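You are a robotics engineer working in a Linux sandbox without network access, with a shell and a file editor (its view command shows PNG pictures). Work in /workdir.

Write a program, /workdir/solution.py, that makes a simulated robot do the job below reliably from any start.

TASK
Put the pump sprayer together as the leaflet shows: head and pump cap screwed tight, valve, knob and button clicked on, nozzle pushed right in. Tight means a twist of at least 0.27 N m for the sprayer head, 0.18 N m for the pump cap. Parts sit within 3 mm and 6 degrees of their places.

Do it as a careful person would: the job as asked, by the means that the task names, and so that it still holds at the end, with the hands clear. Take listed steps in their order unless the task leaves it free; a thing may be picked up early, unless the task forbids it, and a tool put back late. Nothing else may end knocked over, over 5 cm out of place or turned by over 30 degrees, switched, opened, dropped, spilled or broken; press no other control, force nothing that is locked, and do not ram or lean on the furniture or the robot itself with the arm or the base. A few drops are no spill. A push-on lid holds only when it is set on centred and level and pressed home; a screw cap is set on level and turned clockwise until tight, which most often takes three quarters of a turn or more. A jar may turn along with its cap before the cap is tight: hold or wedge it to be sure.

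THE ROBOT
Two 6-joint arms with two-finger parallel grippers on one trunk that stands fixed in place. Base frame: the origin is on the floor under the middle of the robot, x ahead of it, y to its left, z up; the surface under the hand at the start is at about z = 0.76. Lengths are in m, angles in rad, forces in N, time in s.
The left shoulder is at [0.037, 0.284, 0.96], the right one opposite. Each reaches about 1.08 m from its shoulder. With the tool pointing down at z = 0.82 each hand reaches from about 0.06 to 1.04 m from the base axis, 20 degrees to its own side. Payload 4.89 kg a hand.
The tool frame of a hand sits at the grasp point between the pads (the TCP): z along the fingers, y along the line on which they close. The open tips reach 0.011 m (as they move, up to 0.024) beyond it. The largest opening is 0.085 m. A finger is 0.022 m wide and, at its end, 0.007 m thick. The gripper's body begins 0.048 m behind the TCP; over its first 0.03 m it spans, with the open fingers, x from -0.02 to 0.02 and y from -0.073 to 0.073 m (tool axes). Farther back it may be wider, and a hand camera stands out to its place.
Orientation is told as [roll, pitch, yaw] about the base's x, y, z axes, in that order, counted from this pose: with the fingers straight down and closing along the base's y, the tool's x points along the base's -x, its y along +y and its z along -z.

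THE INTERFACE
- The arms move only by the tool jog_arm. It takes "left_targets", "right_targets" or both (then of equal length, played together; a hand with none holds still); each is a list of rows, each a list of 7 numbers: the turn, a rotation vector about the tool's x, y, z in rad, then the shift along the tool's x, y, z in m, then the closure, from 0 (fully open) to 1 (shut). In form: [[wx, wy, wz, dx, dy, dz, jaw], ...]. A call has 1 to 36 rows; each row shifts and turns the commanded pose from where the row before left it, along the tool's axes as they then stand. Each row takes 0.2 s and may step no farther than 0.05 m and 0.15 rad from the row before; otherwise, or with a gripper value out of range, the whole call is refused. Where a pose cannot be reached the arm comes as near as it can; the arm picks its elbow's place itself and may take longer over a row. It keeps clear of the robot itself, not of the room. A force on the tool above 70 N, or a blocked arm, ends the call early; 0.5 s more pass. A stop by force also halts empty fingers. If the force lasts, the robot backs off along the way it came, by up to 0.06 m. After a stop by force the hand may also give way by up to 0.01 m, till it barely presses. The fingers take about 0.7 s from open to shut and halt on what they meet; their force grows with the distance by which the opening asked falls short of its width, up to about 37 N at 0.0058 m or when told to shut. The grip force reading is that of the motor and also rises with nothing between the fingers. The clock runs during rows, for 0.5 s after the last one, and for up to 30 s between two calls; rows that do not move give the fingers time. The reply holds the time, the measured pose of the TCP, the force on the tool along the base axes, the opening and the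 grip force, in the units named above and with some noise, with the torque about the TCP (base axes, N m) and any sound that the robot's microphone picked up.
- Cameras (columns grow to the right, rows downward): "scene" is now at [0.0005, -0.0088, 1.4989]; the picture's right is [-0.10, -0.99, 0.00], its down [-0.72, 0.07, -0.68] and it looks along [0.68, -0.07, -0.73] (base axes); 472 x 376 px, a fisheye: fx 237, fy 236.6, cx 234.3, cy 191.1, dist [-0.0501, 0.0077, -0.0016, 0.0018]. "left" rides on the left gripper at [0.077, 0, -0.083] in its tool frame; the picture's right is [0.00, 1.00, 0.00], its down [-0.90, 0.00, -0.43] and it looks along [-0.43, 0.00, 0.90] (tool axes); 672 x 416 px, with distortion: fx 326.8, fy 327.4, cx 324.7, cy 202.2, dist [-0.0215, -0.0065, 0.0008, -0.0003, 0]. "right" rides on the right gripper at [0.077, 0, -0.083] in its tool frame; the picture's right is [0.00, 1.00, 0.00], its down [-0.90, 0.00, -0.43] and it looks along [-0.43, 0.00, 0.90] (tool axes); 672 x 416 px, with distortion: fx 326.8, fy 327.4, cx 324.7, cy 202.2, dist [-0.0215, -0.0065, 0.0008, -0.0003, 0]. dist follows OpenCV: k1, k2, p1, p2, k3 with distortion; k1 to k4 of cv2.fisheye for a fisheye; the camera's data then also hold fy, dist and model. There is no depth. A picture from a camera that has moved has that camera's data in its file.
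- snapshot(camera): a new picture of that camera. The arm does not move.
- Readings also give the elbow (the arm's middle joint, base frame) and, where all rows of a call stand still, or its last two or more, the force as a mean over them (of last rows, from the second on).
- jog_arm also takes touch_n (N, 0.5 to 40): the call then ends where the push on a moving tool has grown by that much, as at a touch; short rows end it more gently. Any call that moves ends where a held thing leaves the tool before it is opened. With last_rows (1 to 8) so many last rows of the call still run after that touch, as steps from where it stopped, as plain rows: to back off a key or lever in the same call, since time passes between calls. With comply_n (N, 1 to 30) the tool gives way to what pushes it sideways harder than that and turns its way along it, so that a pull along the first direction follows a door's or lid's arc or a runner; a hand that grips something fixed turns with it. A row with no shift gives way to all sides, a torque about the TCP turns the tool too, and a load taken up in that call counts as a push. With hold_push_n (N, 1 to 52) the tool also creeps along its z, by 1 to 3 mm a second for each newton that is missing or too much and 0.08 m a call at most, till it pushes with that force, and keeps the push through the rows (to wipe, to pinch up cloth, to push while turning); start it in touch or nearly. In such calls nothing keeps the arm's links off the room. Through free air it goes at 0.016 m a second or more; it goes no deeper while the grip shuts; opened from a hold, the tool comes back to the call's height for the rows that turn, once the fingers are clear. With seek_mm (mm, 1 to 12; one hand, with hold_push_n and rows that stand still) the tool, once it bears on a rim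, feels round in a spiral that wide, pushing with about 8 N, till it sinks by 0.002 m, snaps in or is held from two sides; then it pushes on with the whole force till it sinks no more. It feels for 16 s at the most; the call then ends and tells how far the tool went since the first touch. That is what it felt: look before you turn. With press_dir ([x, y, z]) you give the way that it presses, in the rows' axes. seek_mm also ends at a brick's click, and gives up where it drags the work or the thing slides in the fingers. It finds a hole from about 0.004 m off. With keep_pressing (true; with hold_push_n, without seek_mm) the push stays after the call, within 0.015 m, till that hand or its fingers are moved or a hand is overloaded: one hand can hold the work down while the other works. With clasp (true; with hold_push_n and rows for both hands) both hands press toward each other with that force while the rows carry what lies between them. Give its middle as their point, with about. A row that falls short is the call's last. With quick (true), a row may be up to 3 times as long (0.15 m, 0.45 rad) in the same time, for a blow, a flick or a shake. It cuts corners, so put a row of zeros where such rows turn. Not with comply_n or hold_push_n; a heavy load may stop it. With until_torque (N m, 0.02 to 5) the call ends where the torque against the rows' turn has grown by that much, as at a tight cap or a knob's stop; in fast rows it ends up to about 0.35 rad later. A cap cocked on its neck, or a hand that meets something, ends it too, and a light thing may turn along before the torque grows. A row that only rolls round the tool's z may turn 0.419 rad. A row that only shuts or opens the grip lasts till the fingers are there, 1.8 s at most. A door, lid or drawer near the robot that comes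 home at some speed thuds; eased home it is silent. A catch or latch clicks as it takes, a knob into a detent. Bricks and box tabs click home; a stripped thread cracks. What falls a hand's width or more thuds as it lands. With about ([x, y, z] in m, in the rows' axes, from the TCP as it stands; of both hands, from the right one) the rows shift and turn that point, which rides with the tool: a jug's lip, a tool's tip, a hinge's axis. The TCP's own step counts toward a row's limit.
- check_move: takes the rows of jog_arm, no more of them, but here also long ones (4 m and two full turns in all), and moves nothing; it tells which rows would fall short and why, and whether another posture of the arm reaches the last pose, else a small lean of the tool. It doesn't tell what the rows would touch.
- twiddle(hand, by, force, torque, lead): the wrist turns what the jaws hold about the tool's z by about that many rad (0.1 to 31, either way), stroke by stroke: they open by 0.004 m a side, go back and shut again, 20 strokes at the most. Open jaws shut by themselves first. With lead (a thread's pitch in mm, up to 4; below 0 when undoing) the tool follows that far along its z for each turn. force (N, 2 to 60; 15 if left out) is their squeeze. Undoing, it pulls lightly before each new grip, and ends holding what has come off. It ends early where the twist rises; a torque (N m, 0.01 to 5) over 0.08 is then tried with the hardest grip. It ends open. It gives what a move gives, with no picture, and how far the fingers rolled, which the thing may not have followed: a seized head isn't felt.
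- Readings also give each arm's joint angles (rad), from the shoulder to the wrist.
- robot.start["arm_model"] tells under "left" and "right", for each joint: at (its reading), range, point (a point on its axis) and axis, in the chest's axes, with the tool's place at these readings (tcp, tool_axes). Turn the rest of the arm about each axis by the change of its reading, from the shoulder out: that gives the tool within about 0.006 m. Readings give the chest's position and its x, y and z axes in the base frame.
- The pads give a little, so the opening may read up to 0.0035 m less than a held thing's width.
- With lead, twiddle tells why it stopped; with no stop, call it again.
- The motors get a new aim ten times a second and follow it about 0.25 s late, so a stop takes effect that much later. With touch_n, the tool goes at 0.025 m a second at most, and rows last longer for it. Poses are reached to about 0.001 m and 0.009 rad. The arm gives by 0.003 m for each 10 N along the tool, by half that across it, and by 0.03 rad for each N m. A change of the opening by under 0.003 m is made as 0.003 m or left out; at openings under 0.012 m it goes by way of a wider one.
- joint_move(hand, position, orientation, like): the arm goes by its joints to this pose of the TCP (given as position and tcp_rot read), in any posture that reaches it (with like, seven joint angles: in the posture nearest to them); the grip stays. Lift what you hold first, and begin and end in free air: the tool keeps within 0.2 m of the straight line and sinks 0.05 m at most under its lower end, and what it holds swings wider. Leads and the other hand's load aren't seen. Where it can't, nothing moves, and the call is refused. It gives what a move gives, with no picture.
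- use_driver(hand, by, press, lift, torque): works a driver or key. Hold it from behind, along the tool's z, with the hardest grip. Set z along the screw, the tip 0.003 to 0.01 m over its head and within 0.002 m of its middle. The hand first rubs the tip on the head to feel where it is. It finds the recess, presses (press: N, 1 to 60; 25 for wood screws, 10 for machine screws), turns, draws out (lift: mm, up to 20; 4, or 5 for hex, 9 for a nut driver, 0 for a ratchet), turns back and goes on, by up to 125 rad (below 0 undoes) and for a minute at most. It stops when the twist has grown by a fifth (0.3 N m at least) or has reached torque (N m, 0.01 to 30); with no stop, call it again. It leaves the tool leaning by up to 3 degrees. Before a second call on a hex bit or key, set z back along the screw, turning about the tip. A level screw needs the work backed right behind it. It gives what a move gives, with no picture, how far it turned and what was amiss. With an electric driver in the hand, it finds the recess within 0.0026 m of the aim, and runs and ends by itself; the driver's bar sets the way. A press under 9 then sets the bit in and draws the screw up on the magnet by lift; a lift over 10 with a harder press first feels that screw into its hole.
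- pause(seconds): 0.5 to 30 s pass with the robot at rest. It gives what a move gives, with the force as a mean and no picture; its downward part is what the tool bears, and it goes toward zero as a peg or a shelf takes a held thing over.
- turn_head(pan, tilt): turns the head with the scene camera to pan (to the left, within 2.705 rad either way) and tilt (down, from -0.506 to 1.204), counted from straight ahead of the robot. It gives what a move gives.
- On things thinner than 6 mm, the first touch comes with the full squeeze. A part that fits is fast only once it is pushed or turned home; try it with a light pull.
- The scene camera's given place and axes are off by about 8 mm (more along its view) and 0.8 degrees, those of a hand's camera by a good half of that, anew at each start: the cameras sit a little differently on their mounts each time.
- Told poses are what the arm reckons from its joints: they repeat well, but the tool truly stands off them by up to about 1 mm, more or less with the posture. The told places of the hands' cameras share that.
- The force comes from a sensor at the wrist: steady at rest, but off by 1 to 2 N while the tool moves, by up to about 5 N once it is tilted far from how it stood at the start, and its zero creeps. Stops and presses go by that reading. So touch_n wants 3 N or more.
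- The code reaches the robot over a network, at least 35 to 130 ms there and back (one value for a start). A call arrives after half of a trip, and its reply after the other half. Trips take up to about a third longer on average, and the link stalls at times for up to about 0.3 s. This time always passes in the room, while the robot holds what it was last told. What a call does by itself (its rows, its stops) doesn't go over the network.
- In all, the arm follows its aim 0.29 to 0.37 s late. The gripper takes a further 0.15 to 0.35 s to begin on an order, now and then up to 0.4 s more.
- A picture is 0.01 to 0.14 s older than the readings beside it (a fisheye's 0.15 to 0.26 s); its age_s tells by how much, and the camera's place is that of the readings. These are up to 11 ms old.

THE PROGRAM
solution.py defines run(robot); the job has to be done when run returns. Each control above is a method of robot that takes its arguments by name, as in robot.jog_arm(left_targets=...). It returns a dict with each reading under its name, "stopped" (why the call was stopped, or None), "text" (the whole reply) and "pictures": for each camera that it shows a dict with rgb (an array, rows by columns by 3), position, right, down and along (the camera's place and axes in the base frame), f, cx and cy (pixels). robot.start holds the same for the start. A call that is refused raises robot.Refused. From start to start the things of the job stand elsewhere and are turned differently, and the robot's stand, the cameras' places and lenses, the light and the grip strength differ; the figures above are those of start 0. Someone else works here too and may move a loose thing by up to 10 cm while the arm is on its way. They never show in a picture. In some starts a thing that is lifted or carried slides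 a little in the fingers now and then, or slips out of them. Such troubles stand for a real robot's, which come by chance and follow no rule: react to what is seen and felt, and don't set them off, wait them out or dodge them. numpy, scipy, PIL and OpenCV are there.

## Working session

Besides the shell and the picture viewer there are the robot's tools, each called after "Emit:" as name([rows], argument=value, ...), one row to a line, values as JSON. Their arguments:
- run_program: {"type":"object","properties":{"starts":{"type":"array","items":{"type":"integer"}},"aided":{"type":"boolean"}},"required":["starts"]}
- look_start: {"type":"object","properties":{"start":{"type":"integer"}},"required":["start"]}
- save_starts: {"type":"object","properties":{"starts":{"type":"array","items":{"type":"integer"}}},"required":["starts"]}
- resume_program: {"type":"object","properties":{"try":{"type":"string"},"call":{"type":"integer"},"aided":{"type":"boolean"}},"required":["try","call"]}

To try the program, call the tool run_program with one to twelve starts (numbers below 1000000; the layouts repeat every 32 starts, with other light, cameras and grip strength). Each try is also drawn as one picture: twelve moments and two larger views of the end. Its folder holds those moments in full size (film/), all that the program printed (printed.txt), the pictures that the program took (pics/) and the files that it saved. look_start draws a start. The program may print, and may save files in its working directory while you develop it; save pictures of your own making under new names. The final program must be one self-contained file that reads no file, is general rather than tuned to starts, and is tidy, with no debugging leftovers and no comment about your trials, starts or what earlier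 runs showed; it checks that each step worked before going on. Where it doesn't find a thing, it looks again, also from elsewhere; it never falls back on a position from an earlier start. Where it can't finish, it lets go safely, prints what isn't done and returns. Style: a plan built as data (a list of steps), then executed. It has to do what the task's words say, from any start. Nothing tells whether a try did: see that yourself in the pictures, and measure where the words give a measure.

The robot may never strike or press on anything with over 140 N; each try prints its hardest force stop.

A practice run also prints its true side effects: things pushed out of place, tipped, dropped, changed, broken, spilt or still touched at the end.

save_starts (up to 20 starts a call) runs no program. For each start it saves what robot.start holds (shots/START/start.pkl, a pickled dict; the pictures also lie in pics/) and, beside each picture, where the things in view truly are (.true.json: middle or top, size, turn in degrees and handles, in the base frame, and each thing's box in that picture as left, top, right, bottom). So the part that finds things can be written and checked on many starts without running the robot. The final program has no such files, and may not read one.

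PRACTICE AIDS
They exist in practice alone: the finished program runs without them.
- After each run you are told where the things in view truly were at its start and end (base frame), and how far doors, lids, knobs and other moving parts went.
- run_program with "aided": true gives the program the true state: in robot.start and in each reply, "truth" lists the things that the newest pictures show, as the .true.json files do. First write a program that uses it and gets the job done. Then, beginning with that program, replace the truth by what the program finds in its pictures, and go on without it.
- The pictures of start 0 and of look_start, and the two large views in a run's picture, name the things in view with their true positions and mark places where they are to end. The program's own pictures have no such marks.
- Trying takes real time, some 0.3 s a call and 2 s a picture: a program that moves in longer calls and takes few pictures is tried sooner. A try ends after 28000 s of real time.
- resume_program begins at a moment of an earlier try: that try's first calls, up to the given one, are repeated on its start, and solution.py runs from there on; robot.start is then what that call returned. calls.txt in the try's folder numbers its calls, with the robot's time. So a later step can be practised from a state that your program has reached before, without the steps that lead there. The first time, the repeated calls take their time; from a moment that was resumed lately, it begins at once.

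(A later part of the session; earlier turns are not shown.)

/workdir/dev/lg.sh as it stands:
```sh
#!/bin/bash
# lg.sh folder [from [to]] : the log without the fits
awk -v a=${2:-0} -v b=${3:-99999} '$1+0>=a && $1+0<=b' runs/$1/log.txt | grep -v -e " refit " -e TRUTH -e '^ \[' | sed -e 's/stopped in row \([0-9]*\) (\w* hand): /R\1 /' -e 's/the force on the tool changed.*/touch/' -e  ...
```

Emit:
run_program(starts=[33,35,37,38,40,41,42,43,44,48,52,59], aided=true)

```text
start 33: the program ran to its end; ended at 1057 s after 448 calls; force stops 0; side effects: none; picture: runs/030_start33/film.png
truly, at the start (base frame, m): pump barrel middle [0.703, -0.021, 0.78], turned -49.0 degrees; piston rod middle [0.695, 0.41, 0.835], turned -90.0 degrees; spray nozzle middle [0.584, 0.382, 0.786], turned 180.0 degrees; relief valve middle [0.666, 0.242, 0.776], turned 83.0 degrees; sprayer head middle [0.719, -0.193, 0.794], turned -115.0 degrees; pump cap middle [0.631, -0.016, 0.78], turned 57.0 degrees; pump knob middle [0.612, -0.207, 0.783], turned 150.0 degrees; thumb button middle [0.668, 0.368, 0.775], turned -58.0 degrees; sprayer leaflet middle [0.913, -0.249, 0.893], turned -89.0 degrees; sprayer tank middle [0.68, 0.1, 0.84], turned -90.0 degrees; sprayer board middle [0.635, 0.1, 0.816], turned -90.0 degrees
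truly, at the end (base frame, m): piston rod middle [0.681, 0.099, 0.93], turned -124.0 degrees; spray nozzle middle [0.684, 0.162, 0.925], turned 173.0 degrees; relief valve middle [0.64, 0.099, 0.888], turned 161.0 degrees; sprayer head middle [0.68, 0.087, 0.902], turned -93.0 degrees; pump cap middle [0.68, 0.099, 0.952], turned 64.0 degrees; pump knob middle [0.681, 0.099, 1.001], turned -178.0 degrees; thumb button middle [0.678, 0.044, 0.943], turned 138.0 degrees
truly, parts that move: trigger turns from 0 (shut) to 22 (open) degrees: -0 at the start, -0 to -0 on the way, -0 at the end
screw the pump cap tight: the cap is not where it was
The sprayer is put together.

start 35: the program ran to its end; ended at 1037 s after 427 calls; force stops 0; side effects: none; picture: runs/030_start35/film.png
truly, at the start (base frame, m): pump barrel middle [0.612, 0.071, 0.784], turned -136.0 degrees; piston rod middle [0.645, 0.26, 0.835], turned -90.0 degrees; spray nozzle middle [0.534, 0.232, 0.786], turned 180.0 degrees; relief valve middle [0.59, 0.129, 0.776], turned 141.0 degrees; sprayer head middle [0.632, -0.355, 0.794], turned 145.0 degrees; pump cap middle [0.525, -0.146, 0.78], turned 119.0 degrees; pump knob middle [0.51, -0.258, 0.783], turned -2.0 degrees; thumb button middle [0.563, 0.167, 0.775], turned 29.0 degrees; sprayer tank middle [0.63, -0.05, 0.84], turned -90.0 degrees; sprayer board middle [0.585, -0.05, 0.816], turned -90.0 degrees; sprayer leaflet middle [0.88, -0.413, 0.893], turned -93.0 degrees
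truly, at the end (base frame, m): piston rod middle [0.63, -0.05, 0.93], turned -126.0 degrees; spray nozzle middle [0.629, 0.012, 0.925], turned 180.0 degrees; relief valve middle [0.589, -0.051, 0.889], turned 161.0 degrees; sprayer head middle [0.629, -0.063, 0.902], turned -89.0 degrees; pump cap middle [0.629, -0.051, 0.952], turned 125.0 degrees; pump knob middle [0.63, -0.05, 1.001], turned 4.0 degrees; thumb button middle [0.63, -0.106, 0.943], turned -14.0 degrees
truly, parts that move: trigger turns from 0 (shut) to 22 (open) degrees: -0 at the start, -0 to -0 on the way, -0 at the end
The sprayer is put together.

start 37: the program ran to its end; ended at 1030 s after 442 calls; force stops 0; side effects: none; picture: runs/030_start37/film.png
truly, at the start (base frame, m): pump barrel middle [0.689, 0.466, 0.78], turned 71.0 degrees; piston rod middle [0.795, 0.41, 0.835], turned -90.0 degrees; spray nozzle middle [0.683, 0.382, 0.786], turned -180.0 degrees; relief valve middle [0.666, 0.212, 0.776], turned -113.0 degrees; sprayer head middle [0.792, -0.211, 0.794], turned 73.0 degrees; pump cap middle [0.745, -0.068, 0.78], turned 97.0 degrees; pump knob middle [0.612, -0.118, 0.783], turned -62.0 degrees; thumb button middle [0.655, 0.28, 0.775], turned 77.0 degrees
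truly, at the end (base frame, m): piston rod middle [0.78, 0.101, 0.93], turned -119.0 degrees; spray nozzle middle [0.779, 0.164, 0.925], turned -179.0 degrees; relief valve middle [0.74, 0.101, 0.888], turned 149.0 degrees; sprayer head middle [0.78, 0.089, 0.902], turned -89.0 degrees; pump cap middle [0.78, 0.101, 0.952], turned 71.0 degrees; pump knob middle [0.78, 0.101, 1.001], turned -51.0 degrees; thumb button middle [0.781, 0.046, 0.943], turned 91.0 degrees
truly, parts that move: trigger turns from 0 (shut) to 22 (open) degrees: -0 at the start, -0 to -0 on the way, -0 at the end
screw the pump cap tight: the cap has moved
click the button on: the button cannot be put on as it is held
The sprayer is put together.

start 38: the program ran to its end; ended at 1123 s after 473 calls; force stops 0; side effects: none; picture: runs/030_start38/film.png
truly, at the start (base frame, m): pump barrel middle [0.747, 0.358, 0.781], turned 171.0 degrees; piston rod middle [0.695, 0.31, 0.835], turned -90.0 degrees; spray nozzle middle [0.584, 0.282, 0.786], turned 180.0 degrees; relief valve middle [0.646, 0.169, 0.776], turned -79.0 degrees; sprayer head middle [0.742, -0.219, 0.794], turned 101.0 degrees; pump cap middle [0.583, -0.101, 0.78], turned 113.0 degrees; pump knob middle [0.521, -0.206, 0.783], turned 152.0 degrees; thumb button middle [0.539, 0.244, 0.775], turned -175.0 degrees; sprayer tank middle [0.68, 0.0, 0.84], turned -90.0 degrees; sprayer board middle [0.635, 0.0, 0.816], turned -90.0 degrees; sprayer leaflet middle [0.952, -0.375, 0.893], turned -90.0 degrees
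truly, at the end (base frame, m): piston rod middle [0.681, 0.0, 0.93], turned -103.0 degrees; spray nozzle middle [0.678, 0.062, 0.925], turned -178.0 degrees; relief valve middle [0.64, 0.0, 0.889], turned -126.0 degrees; sprayer head middle [0.68, -0.012, 0.902], turned -88.0 degrees; pump cap middle [0.68, 0.0, 0.952], turned 120.0 degrees; pump knob middle [0.681, 0.0, 1.001], turned 164.0 degrees; thumb button middle [0.682, -0.055, 0.943], turned 138.0 degrees
truly, parts that move: trigger turns from 0 (shut) to 22 (open) degrees: -0 at the start, -0 to -0 on the way, -0 at the end; nozzle turns from 0 (shut) to 90 (open) degrees: 0 at the start, 0 to 0 on the way, 0 at the end
put the barrel in: the barrel has shifted in the fingers
The sprayer is put together.

start 40: the program ran to its end; ended at 994 s after 436 calls; force stops 0; side effects: none; picture: runs/030_start40/film.png
truly, at the start (base frame, m): pump barrel middle [0.517, 0.006, 0.78], turned 2.0 degrees; piston rod middle [0.695, 0.21, 0.835], turned -90.0 degrees; spray nozzle middle [0.583, 0.182, 0.786], turned -180.0 degrees; relief valve middle [0.606, -0.002, 0.776], turned 22.0 degrees; sprayer head middle [0.741, -0.369, 0.793], turned 0.0 degrees; pump cap middle [0.556, -0.239, 0.78], turned -54.0 degrees; pump knob middle [0.622, -0.41, 0.783], turned 144.0 degrees; thumb button middle [0.541, 0.134, 0.775], turned -45.0 degrees; sprayer tank middle [0.68, -0.1, 0.84], turned -90.0 degrees; sprayer board middle [0.635, -0.1, 0.816], turned -90.0 degrees; sprayer leaflet middle [0.9, -0.46, 0.893], turned -90.0 degrees
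truly, at the end (base frame, m): piston rod middle [0.681, -0.101, 0.93], turned -115.0 degrees; spray nozzle middle [0.681, -0.038, 0.925], turned 179.0 degrees; relief valve middle [0.641, -0.1, 0.889], turned -176.0 degrees; sprayer head middle [0.681, -0.113, 0.902], turned -90.0 degrees; pump cap middle [0.681, -0.101, 0.952], turned -43.0 degrees; pump knob middle [0.681, -0.101, 1.001], turned 179.0 degrees; thumb button middle [0.681, -0.156, 0.943], turned -101.0 degrees
truly, parts that move: nozzle turns from 0 (shut) to 90 (open) degrees: 0 at the start, 0 to 0 on the way, 0 at the end; trigger turns from 0 (shut) to 22 (open) degrees: -0 at the start, -0 to -0 on the way, -0 at the end
put the barrel in: the barrel did not come up with the hand
The sprayer is put together.

start 41: the program ran to its end; ended at 1021 s after 415 calls; force stops 0; side effects: none; picture: runs/030_start41/film.png
truly, at the start (base frame, m): pump barrel middle [0.615, 0.211, 0.78], turned 28.0 degrees; piston rod middle [0.795, 0.31, 0.835], turned -90.0 degrees; spray nozzle middle [0.684, 0.282, 0.786], turned 180.0 degrees; relief valve middle [0.675, 0.1, 0.776], turned -58.0 degrees; sprayer head middle [0.819, -0.301, 0.794], turned 100.0 degrees; pump cap middle [0.698, -0.101, 0.78], turned -69.0 degrees; pump knob middle [0.741, -0.3, 0.783], turned 135.0 degrees; thumb button middle [0.721, 0.198, 0.775], turned 47.0 degrees; sprayer tank middle [0.78, 0.0, 0.84], turned -90.0 degrees; sprayer board middle [0.735, 0.0, 0.816], turned -90.0 degrees
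truly, at the end (base frame, m): piston rod middle [0.782, 0.0, 0.93], turned -102.0 degrees; spray nozzle middle [0.778, 0.063, 0.925], turned -178.0 degrees; relief valve middle [0.741, -0.001, 0.889], turned 154.0 degrees; sprayer head middle [0.781, -0.012, 0.902], turned -88.0 degrees; pump cap middle [0.781, 0.0, 0.952], turned -51.0 degrees; pump knob middle [0.781, 0.0, 1.001], turned 170.0 degrees; thumb button middle [0.783, -0.055, 0.943], turned -98.0 degrees
truly, parts that move: trigger turns from 0 (shut) to 22 (open) degrees: -0 at the start, -0 to -0 on the way, -0 at the end
The sprayer is put together.

start 42: the program ran to its end; ended at 949 s after 394 calls; force stops 0; side effects: none; picture: runs/030_start42/film.png
truly, at the start (base frame, m): pump barrel middle [0.671, 0.093, 0.78], turned -6.0 degrees; piston rod middle [0.845, 0.26, 0.835], turned -90.0 degrees; spray nozzle middle [0.733, 0.232, 0.786], turned -180.0 degrees; relief valve middle [0.755, 0.061, 0.776], turned -33.0 degrees; sprayer head middle [0.894, -0.312, 0.794], turned -142.0 degrees; pump cap middle [0.761, -0.225, 0.78], turned 61.0 degrees; pump knob middle [0.679, -0.251, 0.783], turned 121.0 degrees; thumb button middle [0.712, 0.153, 0.775], turned -136.0 degrees
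truly, at the end (base frame, m): piston rod middle [0.83, -0.05, 0.93], turned -120.0 degrees; spray nozzle middle [0.828, 0.012, 0.925], turned -178.0 degrees; relief valve middle [0.79, -0.05, 0.888], turned -159.0 degrees; sprayer head middle [0.83, -0.063, 0.902], turned -89.0 degrees; pump cap middle [0.83, -0.051, 0.952], turned 71.0 degrees; pump knob middle [0.83, -0.05, 1.001], turned 137.0 degrees; thumb button middle [0.831, -0.106, 0.943], turned -131.0 degrees
The sprayer is put together.

start 43: the program ran to its end; ended at 928 s after 392 calls; force stops 0; side effects: none; picture: runs/030_start43/film.png
truly, at the start (base frame, m): pump barrel middle [0.693, 0.165, 0.781], turned 105.0 degrees; piston rod middle [0.645, 0.26, 0.835], turned -90.0 degrees; spray nozzle middle [0.534, 0.232, 0.786], turned 180.0 degrees; relief valve middle [0.585, 0.116, 0.776], turned 61.0 degrees; sprayer head middle [0.676, -0.356, 0.794], turned 86.0 degrees; pump cap middle [0.513, -0.247, 0.78], turned 5.0 degrees; pump knob middle [0.588, -0.344, 0.783], turned -68.0 degrees; thumb button middle [0.582, 0.203, 0.775], turned -78.0 degrees; sprayer leaflet middle [0.886, -0.417, 0.893], turned -93.0 degrees; sprayer tank middle [0.63, -0.05, 0.84], turned -90.0 degrees; sprayer board middle [0.585, -0.05, 0.816], turned -90.0 degrees
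truly, at the end (base frame, m): piston rod middle [0.631, -0.051, 0.93], turned -118.0 degrees; spray nozzle middle [0.629, 0.013, 0.925], turned -179.0 degrees; relief valve middle [0.59, -0.05, 0.889], turned 150.0 degrees; sprayer head middle [0.631, -0.062, 0.902], turned -89.0 degrees; pump cap middle [0.63, -0.05, 0.952], turned 35.0 degrees; pump knob middle [0.631, -0.051, 1.001], turned -43.0 degrees; thumb button middle [0.632, -0.105, 0.943], turned -155.0 degrees
truly, parts that move: trigger turns from 0 (shut) to 22 (open) degrees: -0 at the start, -0 to -0 on the way, -0 at the end
The sprayer is put together.

start 44: the program ran to its end; ended at 1324 s after 522 calls; force stops 0; side effects: none; picture: runs/030_start44/film.png
truly, at the start (base frame, m): pump barrel middle [0.604, 0.009, 0.78], turned -166.0 degrees; piston rod middle [0.745, 0.31, 0.835], turned -90.0 degrees; spray nozzle middle [0.634, 0.282, 0.786], turned 180.0 degrees; relief valve middle [0.6, 0.129, 0.776], turned 38.0 degrees; sprayer head middle [0.786, -0.279, 0.794], turned -38.0 degrees; pump cap middle [0.739, -0.131, 0.78], turned 65.0 degrees; pump knob middle [0.614, -0.185, 0.783], turned -28.0 degrees; thumb button middle [0.671, 0.243, 0.775], turned -161.0 degrees; sprayer tank middle [0.73, 0.0, 0.84], turned -90.0 degrees; sprayer board middle [0.685, 0.0, 0.816], turned -90.0 degrees
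truly, at the end (base frame, m): piston rod middle [0.731, -0.001, 0.93], turned -101.0 degrees; spray nozzle middle [0.634, 0.282, 0.786], turned 180.0 degrees; relief valve middle [0.691, -0.001, 0.889], turned -101.0 degrees; sprayer head middle [0.731, -0.013, 0.902], turned -88.0 degrees; pump cap middle [0.731, -0.001, 0.952], turned 43.0 degrees; pump knob middle [0.731, -0.001, 1.001], turned -12.0 degrees; thumb button middle [0.615, -0.193, 0.777], turned -79.0 degrees
truly, parts that move: trigger turns from 0 (shut) to 22 (open) degrees: -0 at the start, -0 to -0 on the way, -0 at the end
click the valve on: the fingers did not close on the valve
click the button on: the left arm did not arrive: stopped in row 5 (left hand): the held thing left the tool; the commanded pose is now the measured one
click the button on: the button does not go on
click the button on: the button does not go on
click the button on: the button does not go on
click the button on: the button does not go on
click the button on: the right arm did not arrive: stopped in row 4 (right hand): the held thing left the tool; the commanded pose is now the measured one
Stopped: gave up after 6 attempts
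Not done: click the button on; push the nozzle right in

start 48: the program ran to its end; ended at 1128 s after 482 calls; force stops 0; side effects: none; picture: runs/030_start48/film.png
truly, at the start (base frame, m): pump barrel middle [0.594, -0.233, 0.78], turned 136.0 degrees; piston rod middle [0.645, 0.26, 0.835], turned -90.0 degrees; spray nozzle middle [0.534, 0.232, 0.786], turned 180.0 degrees; relief valve middle [0.566, 0.081, 0.776], turned 20.0 degrees; sprayer head middle [0.68, -0.329, 0.793], turned 15.0 degrees; pump cap middle [0.534, -0.239, 0.78], turned 40.0 degrees; pump knob middle [0.448, -0.263, 0.777], turned 83.0 degrees; thumb button middle [0.566, 0.145, 0.775], turned -14.0 degrees; sprayer leaflet middle [0.872, -0.401, 0.893], turned -91.0 degrees; sprayer tank middle [0.63, -0.05, 0.84], turned -90.0 degrees; sprayer board middle [0.585, -0.05, 0.816], turned -90.0 degrees
truly, at the end (base frame, m): piston rod middle [0.63, -0.049, 0.93], turned -126.0 degrees; spray nozzle middle [0.633, 0.013, 0.925], turned 178.0 degrees; relief valve middle [0.591, -0.05, 0.889], turned 157.0 degrees; sprayer head middle [0.63, -0.062, 0.902], turned -92.0 degrees; pump cap middle [0.631, -0.05, 0.952], turned 73.0 degrees; pump knob middle [0.63, -0.049, 1.001], turned 55.0 degrees; thumb button middle [0.629, -0.105, 0.943], turned 19.0 degrees
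truly, parts that move: trigger turns from 0 (shut) to 22 (open) degrees: -0 at the start, -0 to -0 on the way, -0 at the end
put the barrel in: the barrel has shifted in the fingers
put the barrel in: the barrel has shifted in the fingers
put the barrel in: the barrel has shifted in the fingers
put the barrel in: the barrel has shifted in the fingers
put the barrel in: the barrel has shifted in the fingers
The sprayer is put together.

start 52: the program ran to its end; ended at 896 s after 402 calls; force stops 0; side effects: none; picture: runs/030_start52/film.png
truly, at the start (base frame, m): pump barrel middle [0.583, -0.117, 0.78], turned -137.0 degrees; piston rod middle [0.695, 0.26, 0.835], turned -90.0 degrees; spray nozzle middle [0.584, 0.232, 0.786], turned 180.0 degrees; relief valve middle [0.552, 0.08, 0.776], turned -52.0 degrees; sprayer head middle [0.69, -0.272, 0.815], turned -90.0 degrees; pump cap middle [0.502, -0.147, 0.778], turned -64.0 degrees; pump knob middle [0.614, -0.348, 0.783], turned -84.0 degrees; thumb button middle [0.543, 0.124, 0.775], turned 162.0 degrees; sprayer tank middle [0.68, -0.05, 0.84], turned -90.0 degrees; sprayer board middle [0.635, -0.05, 0.816], turned -90.0 degrees; sprayer leaflet middle [0.919, -0.415, 0.893], turned -97.0 degrees
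truly, at the end (base frame, m): piston rod middle [0.68, -0.049, 0.93], turned -119.0 degrees; spray nozzle middle [0.678, 0.013, 0.925], turned -178.0 degrees; relief valve middle [0.64, -0.049, 0.889], turned -159.0 degrees; sprayer head middle [0.681, -0.062, 0.902], turned -88.0 degrees; pump cap middle [0.68, -0.05, 0.952], turned -79.0 degrees; pump knob middle [0.68, -0.049, 1.001], turned -65.0 degrees; thumb button middle [0.682, -0.105, 0.943], turned 115.0 degrees
truly, parts that move: trigger turns from 0 (shut) to 22 (open) degrees: -0 at the start, -0 to -0 on the way, -0 at the end
put the barrel in: the barrel has shifted in the fingers
The sprayer is put together.

start 59: the program ran to its end; ended at 1014 s after 417 calls; force stops 0; side effects: none; picture: runs/030_start59/film.png
truly, at the start (base frame, m): pump barrel middle [0.639, 0.372, 0.78], turned -47.0 degrees; piston rod middle [0.795, 0.36, 0.835], turned -90.0 degrees; spray nozzle middle [0.684, 0.332, 0.786], turned 180.0 degrees; relief valve middle [0.77, 0.184, 0.776], turned -105.0 degrees; sprayer head middle [0.8, -0.063, 0.795], turned -21.0 degrees; pump cap middle [0.617, -0.029, 0.78], turned -30.0 degrees; pump knob middle [0.656, -0.122, 0.783], turned -122.0 degrees; thumb button middle [0.723, 0.253, 0.775], turned 180.0 degrees; sprayer tank middle [0.78, 0.05, 0.84], turned -90.0 degrees; sprayer board middle [0.735, 0.05, 0.816], turned -90.0 degrees
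truly, at the end (base frame, m): piston rod middle [0.78, 0.05, 0.93], turned -119.0 degrees; spray nozzle middle [0.779, 0.112, 0.925], turned -179.0 degrees; relief valve middle [0.74, 0.05, 0.889], turned -117.0 degrees; sprayer head middle [0.78, 0.038, 0.902], turned -89.0 degrees; pump cap middle [0.78, 0.05, 0.952], turned -9.0 degrees; pump knob middle [0.78, 0.05, 1.001], turned -111.0 degrees; thumb button middle [0.781, -0.005, 0.943], turned 43.0 degrees
truly, parts that move: trigger turns from 0 (shut) to 22 (open) degrees: -0 at the start, -0 to -0 on the way, -0 at the end; nozzle turns from 0 (shut) to 90 (open) degrees: 0 at the start, 0 to 0 on the way, 0 at the end
The sprayer is put together.
```

```bash
cd /workdir; cp solution.py /tmp/sol_030.py; grep -n "=====" runs/030_start44/log.txt | tail -2; W=170 dev/lg.sh 030_start44 345 530 | grep -v "seek"; echo; W=170 dev/lg.sh 030_start48 0 999 | grep -A40 "put the barrel" | grep -e barrel | head -30
```

```text
153: 325  801 ===== click the knob on
175: 355  857 ===== click the button on
 345 837 set on knob [1.2 0.7 0.1] goal 1.5 [-0.2 0. 2. ] R3 touch
 346 839 push 12 [ 0.2 0.3 -0.4] [-0.5 0. 12.1] []
 347 841 push 17 [ 0.4 -0.1 -0.5] [-0.4 0.5 15.8] []
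 348 843 push 22 [ 0.1 0.4 -1.5] [-1.1 -0.1 21.1] ['snap']
 355 857 inspect knob [-0.4 0.2 0.2]
 355 857 ===== click the button on
 359 866 lies button [671.4 242.6 768.4] tilt 0.0
 359 866 grasp button left w 19+18 slant 0 lean 0 cost 1.55 short 0 1
 363 874 gripped button gap 18.7 [-0.1 -0. 0.2] [ 0.2 -0.7 -0.5] [-0.4 1.4 0.1] None
 365 877 in hand button [ 0.5 -1. -0. 0.1 -0.1 0.4] 0.85
 366 881 TROUBLE button the left arm did not arrive: R5 the held thing left the tool; the commanded pose is now the measured one | stopped in row 5 (left hand): the held 
 389 928 search button 0.90/527 [0. 0. 1. 0.6 0.2 0.8]
 394 945 lies button [640.4 225.3 770.2] tilt 1.4
 394 945 grasp button left w 19+18 slant 0 lean 1 cost 1.36 short 0 1
 398 958 gripped button gap 18.7 [-0. -0.1 -0.2] [ 0.4 0.3 -0.2] [-0.7 1. 0.5] None
 400 960 in hand button [-0.5 -0.8 0. 0.1 -0.2 0.5] 0.78
 402 968 in hand button [ 0.3 -0.5 0. -0.1 0.1 0.5] 0.78
 408 978 measure button [ 1.7 5.8 -0. 0.3 -0.1 -0. ] [ 2.8 0.4 1.1 -0.5 -0.3 -0.8]
 410 982 set on button [9.7 0.3 0.2] goal 3.3 [-0.6 1.4 1.1] R2 touch
 412 1001 set on button [9.7 2.9 0.1] goal 3.3 [-1. 0.9 1.2] R2 touch
 414 1019 set on button [9.4 4.2 0.3] goal 3.3 [-1.2 1.1 0.9] R3 touch
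 414 1019 TROUBLE button the button does not go on | R3 touch
 416 1021 in hand button [ 2.4 5. -0. -0. 0.1 0.4] 0.77
 418 1023 in hand button [ 1.9 4.6 -0. -0.1 0. 0.6] 0.78
 420 1024 in hand button [ 1.8 4.6 -0. -0.2 0.1 0.7] 0.78
 426 1030 measure button [ -1.7 -10.9 0. 0.4 -0.1 -0.6] [-1.7 1.8 12.1 0.7 -0.2 -0.1]
 428 1035 set on button [10. 0.2 0.1] goal 3.3 [-1. 1. 1.6] R3 touch
 430 1053 set on button [9.7 4.5 0.5] goal 3.3 [-1. 1.4 1.4] R3 touch
 432 1072 set on button [9.6 1.5 0.8] goal 3.3 [-0.9 1.1 1.6] R2 touch
 432 1072 TROUBLE button the button does not go on | R2 touch
 434 1073 in hand button [-0.8 -6.1 -0. -0. -0.2 0. ] 0.74
 445 1105 lies button [ 627.2 -280.3 770. ] tilt 0.5
 445 1105 grasp button right w 19+18 slant 15 lean 15 cost 1.59 short 0 1
 449 1116 gripped button gap 18.7 [ 0. -0. -0.] [-0.1 0.7 0.6] [-0.1 -0.7 0.2] None
 451 1119 in hand button [ 0.6 1.3 -0.2 -0.1 0.4 0.1] 0.77
 453 1122 in hand button [-0.9 2.1 0.2 -0.1 -0.2 0.2] 0.82
 459 1131 measure button [ 0.1 -1.6 -0.8 0.6 -0.3 -0.6] [-1.1 -3.5 4.6 -0.1 -0.1 1. ]
 461 1135 set on button [9.4 1. 0.1] goal 3.3 [-0.5 0.1 1.9] R2 touch
 463 1154 set on button [9.2 3.6 0.3] goal 3.3 [-0.8 0.8 2.5] R2 touch
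 465 1172 set on button [9.3 5. 0.4] goal 3.3 [-0.4 0. 1.6] R3 touch
 465 1172 TROUBLE button the button does not go on | R3 touch
 467 1174 in hand button [-2.7 -1.5 -0.1 0.4 -0.4 -0.5] 0.80
 478 1199 lies button [ 626.4 -300.6 770.1] tilt 1.1
 478 1199 grasp button right w 19+18 slant 15 lean 14 cost 2.13 short 0 1
 482 1209 gripped button gap 18.7 [ 0. -0. -0.1] [-0.5 0.5 0.4] [0. 0.3 0.4] None
 484 1211 in hand button [ 2.4 0.5 -0.6 -0.3 1.1 -0.1] 0.49
 486 1218 in hand button [-3.4 -2. 0.9 -0.1 -0.4 -0.2] 0.80
 492 1226 measure button [ 3. -11.1 -2. -0.1 -0. -0. ] [ 0.3 0.9 -1. 0.1 -0.3 0.3]
 494 1231 set on button [9.1 0.1 0.2] goal 3.3 [-0.2 -0.1 1.7] R2 touch
 496 1249 set on button [8.9 2.7 0.5] goal 3.3 [-0.2 0.6 1.7] R3 touch
 498 1268 set on button [8.8 1.5 0.8] goal 3.3 [-0.1 -0.4 1. ] R3 touch
 498 1268 TROUBLE button the button does not go on | R3 touch
 500 1269 in hand button [ -2.5 -16.2 -0.6 -0.3 -0.3 -0.5] 0.82
 510 1295 lies button [ 627. -219.4 770.2] tilt 0.8
 510 1295 grasp button right w 19+18 slant 15 lean 15 cost 0.96 short 0 1
 514 1307 gripped button gap 18.7 [-0.2 0. -0.1] [-0.1 0.2 0.3] [0.2 0.5 0.6] None
 516 1310 in hand button [ 0.4 -3.2 0.1 0.1 -0. 0.3] 0.83
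 517 1312 TROUBLE button the right arm did not arrive: R4 the held thing left the tool; the commanded pose is now the measured one | stopped in row 4 (right hand): the he
 522 1324 END real 2253 s cpu 116

 148 356 ===== put the barrel in
 152 366 lies barrel [ 533.3 -296.1 784.6] tilt 87.5
 152 366 grasp barrel right w 32+18 slant 75 lean 13 cost 1.87 short 12 1
 156 374 gripped barrel gap 31.2 [ 0.1 -0.1 0.3] [-0.1 0.5 -0.1] [-0.7 0.1 1.6] None
 158 377 in hand barrel [-1.6 5.8 6.1 0.3 0.3 0. ] 0.67
 161 386 in hand barrel [-3. 4.3 11.3 0.2 0.4 0. ] 0.11
 161 386 TROUBLE barrel the barrel has shifted in the fingers | None []
 163 388 in hand barrel [-2.5 3.7 9.5 0.2 0.5 0.1] 0.13
 164 388 in hand barrel [-2.2 3. 8.4 0.2 0.6 0.1] 0.12
 172 407 lies barrel [ 677.1 -344.5 784. ] tilt 88.0
 172 407 grasp barrel right w 32+18 slant 75 lean 13 cost 1.90 short 12 1
 176 419 gripped barrel gap 32.0 [-0.1 -0. 0.1] [ 1. -0.2 -0.1] [-0.4 -0.7 1.6] None
 178 421 in hand barrel [ 1.1 2. -4. -0.1 0.6 0. ] 0.65
 180 426 in hand barrel [ 1.3 1.2 -4.6 0. 0.7 0.2] 0.16
 180 426 TROUBLE barrel the barrel has shifted in the fingers | None []
 182 428 in hand barrel [ 1.7 0.6 -6.3 0.1 0.8 0.2] 0.17
 183 428 in hand barrel [ 1.8 -0.3 -6.7 0.1 0.8 0.3] 0.17
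 191 447 lies barrel [ 675.5 -348.2 783.7] tilt 88.0
 191 447 grasp barrel right w 32+18 slant 75 lean 13 cost 1.76 short 12 1
 195 460 gripped barrel gap 32.0 [ 0. -0.1 0.4] [ 0.2 0.1 -0.2] [-0.2 -0.5 1. ] None
 197 462 in hand barrel [ 1.6 3. -5.9 0. 0.8 0.1] 0.69
 199 467 in hand barrel [ 2.1 0.2 -7.7 0.1 0.8 0.2] 0.19
 199 467 TROUBLE barrel the barrel has shifted in the fingers | None []
 201 469 in hand barrel [ 1.7 -1.5 -6.3 0.2 0.8 0.3] 0.21
 210 489 lies barrel [ 674. -349.6 783.4] tilt 88.1
 210 489 grasp barrel right w 32+18 slant 75 lean 13 cost 2.52 short 12 1
 214 501 gripped barrel gap 31.7 [0.1 0. 0.4] [ 0.1 -0.3 0.2] [-0.2 -0.5 1.8] None
 216 504 in hand barrel [ 1.2 6.4 -4.4 0.1 1. 0. ] 0.66
 218 509 in hand barrel [ 2.3 2.8 -8.6 0.3 0.7 0.2] 0.19
 218 509 TROUBLE barrel the barrel has shifted in the fingers | None []
```

```bash
cd /workdir; wc -l src/*; cat src/h_hand.py
```

```text
      0 src/__pycache__
    289 src/a_geom.py
    111 src/b_models.py
    337 src/c_view.py
    234 src/d_arm.py
    222 src/e_bench.py
    237 src/f_grasp.py
    212 src/g_find.py
    246 src/h_hand.py
    280 src/i_job.py
   2168 total
from g_find import *


# ---------------------------------------------------------------- handling the parts

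ALL_ROUND = spun(np.radians(np.arange(0, 360, 15)))
AWKWARD = 3.1  # the cost of a grasp above which the part is rather laid in a better place first
SHIFTS = 4     # how often parts may be laid elsewhere for one fetch


class Handler(Finder):
    """Picks the parts up, lays them down and sets them on the sprayer."""

    def __init__(self, robot):
        super().__init__(robot)
        self.whim = 0.0  # grows with each failure, so that another grasp is tried

    def seatings(self, part):
        """The goals that lead onto a part's seat, the best first."""
        seat = self.seat_of(part)
        turns = [ALL_ROUND] if part.start_yaw is None else [spun([part.start_yaw]), ALL_ROUND]
        return [Goal(seat @ some, seat[:3, 2], part.entry, part.shorts) for some in turns]

    def resting_places(self, part, onward=None, limit=AWKWARD + 0.9):
        """Goals on the free stretches of the board, one for each way in which the part can rest.

        With a goal `onward`, those are taken from which it is most easily brought to that, at a cost below the limit.
        """
        board, here = self.bodies['board'].pose, self.pose_of(part.name)[:2, 3]
        things = Shape([s for body in self.known(part.name) if not body.hand for s in body.shape.at(body.pose)])
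        spots = np.array(list(itertools.product(np.arange(-0.08, 0.09, 0.02), np.arange(-0.32, 0.33, 0.02), [0])))
        liking = (0.3 * things.distance(apply(board, spots + 0.1 * Z), 0.16) + 0.02 * self.whim * self.random.random(len(spots))
                  - 0.04 * np.linalg.norm(apply(board, spots)[:, :2] - here, axis=1))
        for rest in part.rests:
            places = []
            for turned in ALL_ROUND[::3] @ frame(turn(rest)):
                points = apply(turned, part.shape.hull)
                shift = -np.r_[apply(turned, part.shape.middle)[:2], points[:, 2].min()]
                points = spots[:, None] + scattered(points, 30) + shift
                free = things.distance(apply(board, points.reshape(-1, 3)), 0.06).reshape(len(spots), -1).min(1)
                inside = (np.array([0.125, 0.38]) - np.abs(points[..., :2])).min((1, 2))
                worth = np.minimum(free, 1.5 * inside) + liking
                places += [(worth[k] + 0.01 * (rank == 0), board @ shifted(turned, spots[k] + shift))
                           for rank, k in enumerate(np.argsort(-worth)[:2]) if free[k] > 0.012]
            poses = [pose for _, pose in sorted(places, key=lambda entry: -entry[0])]
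            if onward:
                grasps = ((Planner(self, part, pose).choose(onward, 0, limit), pose) for pose in poses[:12])
                handy = list(itertools.islice(((grasp.cost, pose) for grasp, pose in grasps if grasp), 7))
                poses = [pose for cost, pose in handy if cost < min(least for least, _ in handy) + 0.4]
            rolls = ALL_ROUND if part.start_yaw is None else ALL_ROUND[:1]
            if poses:
                yield Goal((np.array(poses)[:, None] @ rolls).reshape(-1, 4, 4), Z, 0.02, (MM,))

    def plan_grasp(self, part, goals, ways=grips, limit=math.inf):
        """The best grasp for the first of the goals that has one, or None."""
        planner = Planner(self, part, self.bodies[part.name].pose, ways)
        grasp = next(filter(None, (planner.choose(goal, self.whim, limit) for goal in goals)), None)
        if grasp: note(' grasp', part.name, grasp.hand, 'w %.0f+%.0f slant %.0f lean %.0f cost %.2f short %.0f' % (grasp.width * 1e3, (grasp.opening - grasp.width) * 1e3, math.degrees(math.acos(np.clip(-grasp.tool[:3, 2] @ self.bodies[part.name].pose[:3, 2], -1, 1))), math.degrees(math.acos(-grasp.tool[2, 2])), planner.cost, planner.short * 1e3), len(grasp.after))  #DEV
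        return grasp

    def plan_shift(self, part, places, limit=math.inf):
        """A grasp for laying a part at one of these places, or None."""
        places, again = itertools.tee(places)
        grasp = self.plan_grasp(part, places, grips, limit)
        if not grasp and part.shape.length < STUBBY:
            grasp = self.plan_grasp(part, again, scoops, limit)
        return grasp

    def plan_placing(self, part, goals):
        """Where a held part can best be put, allowing for some error in how it is seen to sit in the fingers."""
        body, planner, goals = self.bodies[part.name], Planner(self, part, self.pose_of(part.name)), list(goals)
        placings = (planner.placing(body.hand, inverse(body.pose), self.robot.gap(body.hand), goal, need * MM)
                    for need in (0.4, -1, -2.5) for goal in goals)
        return next(filter(None, placings), None)

    def fetch(self, part):
        """Get a part into a hand so that it can be put on, laying it or its neighbours elsewhere first if need be."""
        for shifts in range(SHIFTS + 1):
            views, goals = self.look_closely(part), self.seatings(part)
            grasp, shift = self.plan_grasp(part, goals[:1]), None
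            if not grasp and shifts < SHIFTS:
                places, again = itertools.tee(self.resting_places(part, goals[0]))
                shift = self.plan_shift(part, places) or self.plan_shift(part, self.resting_places(part, next(again, None)))
                if not shift and self.make_room(part):
                    continue
            elif grasp and grasp.cost > AWKWARD and not shifts:
                shift = self.plan_shift(part, self.resting_places(part, goals[0], grasp.cost - 0.8), grasp.cost - 0.3)
            if shift:
                self.pick(part, shift, views)
                self.lay_down(part, [shift.goal])
                continue
            grasp = grasp or self.plan_grasp(part, goals[1:])
            if not grasp:
                break
            self.pick(part, grasp, views)
            if not self.is_well_held(part):
                raise Trouble(f'the {part.name} has slipped in the fingers')
            return
        raise Trouble(f'the {part.name} cannot be gripped so that it could be put on')

    def make_room(self, part):
        """Lay a part elsewhere that is in the way of the fingers, and tell whether there was one."""
        points = self.visible_points(part.name)
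        gaps = {name: Shape(body.shape.at(body.pose)).distance(points, 0.06).min() for name, body in self.bodies.items()
                if name in PARTS and name not in self.mounted | {part.name} and PARTS[name].stand is None}
        for other in [PARTS[name] for name in sorted(gaps, key=gaps.get) if gaps[name] < 0.05]:
            views, shift = self.look_closely(other), self.plan_shift(other, self.resting_places(other))
            if shift:
                self.pick(other, shift, views)
                self.lay_down(other, [shift.goal])
                return True
        return False

    def pick(self, part, grasp, views):
        robot, body, hand = self.robot, self.bodies[part.name], grasp.hand
        planned = body.pose
        robot.order_gap(hand, grasp.opening)
        self.travel(hand, grasp.before)
        view = robot.picture(hand)
        match = self.refit([view], part.name, [(planned, doubt(0.02, 1.5 * MM), 0)], (6, 4, 2))
        if match.share < 0.4 and match.count > 15 or np.linalg.norm(body.pose[:3, 3] - planned[:3, 3]) > 4 * MM:
            raise Trouble(f'the {part.name} has moved')
        self.refit([*views, view], part.name, [(planned, doubt(0.01, MM), 0)], (4, 3, 2), slack=0.3 * MM)
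        shift = apply(body.pose @ inverse(planned), grasp.tool[:3, 3]) - grasp.tool[:3, 3]
        tool = shifted(grasp.tool, shift)
        stopped = self.move(hand, [shifted(tool, 0.4 * (grasp.before - grasp.tool)[:3, 3]), tool], touch_n=8)
        if stopped and np.linalg.norm(difference(robot.tool(hand), tool)[3:]) > 2 * MM:
            raise Trouble(f'the fingers met something on the way to the {part.name}')
        robot.open_to(hand, 0)
        note(' gripped', part.name, 'gap %.1f' % (robot.gap(hand) * 1e3), shift * 1e3, difference(robot.tool(hand), tool)[3:] * 1e3, robot.force(hand), stopped)  #DEV
        if not 0.5 * grasp.width < robot.gap(hand) < grasp.width + 3.5 * MM:
            robot.open_to(hand, grasp.opening)
            raise Trouble(f'the fingers did not close on the {part.name}')
        held = inverse(robot.tool(hand)) @ body.pose
        held[1, 3] = (inverse(grasp.tool) @ planned)[1, 3]  # the pads centre what they close on
        body.hand, body.pose, body.gripped = hand, held, held
        stopped = self.move(hand, [shifted(stop, shift) for stop in grasp.after], touch_n=15)
        if stopped or robot.gap(hand) < 3 * MM:
            raise Trouble(f'the {part.name} did not come up with the hand')

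    def is_well_held(self, part):
        gap = self.robot.gap(self.bodies[part.name].hand)
        return min(abs(gap - zone.width * MM) for zone in part.zones) < 3.5 * MM and self.see_in_hand(part.name)

    def release(self, part):
        """Open the fingers as far as there is room, and take the hand away."""
        robot, body = self.robot, self.bodies[part.name]
        hand, tool, gap = body.hand, robot.tool(body.hand), robot.gap(body.hand)
        things = Shape(self.obstacles())
        play = next((p for p in (0.018, 0.012) if finger_room(things, tool[None], gap + p)[0] > MM), LEAST_PLAY)
        body.hand, body.pose = None, tool @ body.pose
        robot.open_to(hand, gap + play)
        self.back_out(hand)

    def lay_down(self, part, goals=()):
        """Lay a held part down at one of the goals, or on any free stretch of the board, feeling for it."""
        body = self.bodies[part.name]
        choices = (goals, self.resting_places(part), self.any_rest(part))
        placing = next(filter(None, (self.plan_placing(part, some) for some in choices)), None)
        if placing is None:
            raise Trouble(f'there is no place to lay the {part.name} down')
        tool = placing[0] @ inverse(body.pose)
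        self.travel(body.hand, shifted(tool, 0.05 * Z))
        self.move(body.hand, [shifted(tool, -MM * Z)], touch_n=4)
        self.release(part)

    def any_rest(self, part):
        """Goals on the board for a held part, with the hand pointing straight down however that leaves the part."""
        held = DOWN @ self.bodies[part.name].pose[:3, :3]
        for goal in self.resting_places(replace(part, rests=(turn_of(held),))):
            yield replace(goal, shorts=(MM, 0.01, 0.02))

    def hover(self, part, seat, height):
        """The tool pose that holds the part so high above the seat."""
        return seat @ frame(origin=Z * height) @ inverse(self.bodies[part.name].pose)

    def measure(self, part, seat):
        """Look at the held part and its seat with both hands' cameras. Returns the seat as it is seen."""
        hand, own = self.bodies[part.name].hand, inverse(self.bodies[part.host].pose) @ seat
        hull = part.shape.hull
        end = scattered(hull[hull[:, 2] < hull[:, 2].min() + 0.015], 20)
        points = np.vstack([apply(self.pose_of(part.name), end), apply(seat @ frame(origin=Z * (part.entry + MM)), end)])
        views = self.look_at(OTHER[hand], points, part.name, SIDE_VIEWS, [self.robot.picture(hand)])
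        before = self.bodies[part.name].pose, self.bodies[part.host].pose  #DEV
        match = self.refit(views, part.name, self.held_trials(part.name, (0, 7, 14, 22)), (8, 4, 3, 2, 2, 2),
                           list(filter(None, (part.host, part.over))), slack=0.4 * MM, focus=points.mean(0))
        note(' measure', part.name, difference(self.bodies[part.name].pose, before[0]) * 1e3, difference(self.bodies[part.host].pose, before[1]) * 1e3)  #DEV
        if match.share < FAIR - 0.07:
            raise Trouble(f'the {part.name} has shifted in the fingers')
        return self.bodies[part.host].pose @ own

    def bring(self, part):
        """Carry a held part to just before its seat and line it up. Returns the seat, and how short of it to stop."""
        hand = self.bodies[part.name].hand
        placing = self.plan_placing(part, self.seatings(part))
        if placing is None:
            raise Trouble(f'the {part.name} cannot be put on as it is held')
        seat, short, _ = placing
        self.travel(hand, self.hover(part, seat, part.entry + 0.03))
        if not self.is_well_held(part):
            raise Trouble(f'the {part.name} has shifted in the fingers')
        for _ in range(3):
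            if self.move(hand, [self.hover(part, seat, part.entry + 0.01)], touch_n=5):
                raise Trouble(f'the {part.name} met something before its seat')
            seat = self.measure(part, seat)
            height, aside, tilt = self.offset_of(part, seat)
            if abs(height - part.entry - 0.01) < 4 * MM and aside < 4 * MM and tilt < 0.06:
                break
        return seat, short

    def set_on(self, part, seat, short):
        """Lower a part that has been lined up onto its seat, feeling for the way in if it meets a rim."""
        robot, hand, way = self.robot, self.bodies[part.name].hand, -seat[:3, 2]
        lean = np.zeros(3)
        if part.over:
            guide = self.bodies[part.over]
            lean = (apply(guide.pose, Z * guide.shape.hull[:, 2].max()) - seat[:3, 3]) * (1, 1, 0)
        goal = max(short, part.catch)
        lowest = goal - 3 * MM if short <= part.catch else short
        stops = [shifted(self.hover(part, seat, height), lean) for height in (part.entry + 3 * MM, (part.entry + goal) / 2)]
        self.move(hand, stops[:1], 0.03, touch_n=5)
        self.move(hand, stops[1:] * bool(part.over) + [self.hover(part, seat, lowest)], touch_n=5)
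        for tries in (2, 1, 0):
            height = self.offset_of(part, seat)[0]
            note(' set on', part.name, np.array(self.offset_of(part, seat)) * (1e3, 1e3, 57.3), 'goal %.1f' % (goal * 1e3), robot.force(hand), (robot.reading['stopped'] or '')[:60])  #DEV
            if robot.gap(hand) < 3 * MM:
                raise Trouble(f'the {part.name} has left the fingers')
            if height < goal + np.clip(0.5 * (part.entry - goal), 2 * MM, 4 * MM):
                return
            if tries:
                robot.push(hand, way, 8, seek_mm=3)
                note(' seek', robot.reading['text'][-300:].split('\n')[-1], robot.reading['stopped'])  #DEV
                rest = self.offset_of(part, seat)[0] - lowest
                self.move(hand, [shifted(robot.aims[hand], way * max(rest, 0))], touch_n=5)
        raise Trouble(f'the {part.name} does not go on')

    def draw_back(self, part):
        """Take a held part off its seat, or up from the bench."""
        hand, way, length = self.bodies[part.name].hand, Z, 0.0
        if part.host in self.bodies and part.host in self.mounted | {'tank'}:
            height, aside, _ = self.offset_of(part)
            if aside < 0.02 and -0.02 < height:
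                way, length = self.seat_of(part)[:3, 2], part.entry + 0.03 - height
        length = max(length, self.bodies['board'].pose[2, 3] + 0.04 - apply(self.pose_of(part.name), part.shape.hull)[:, 2].min())
        if length > 0:
            self.move(hand, [shifted(self.robot.aims[hand], way * length)], touch_n=15)wc: src/__pycache__: Is a directory
```

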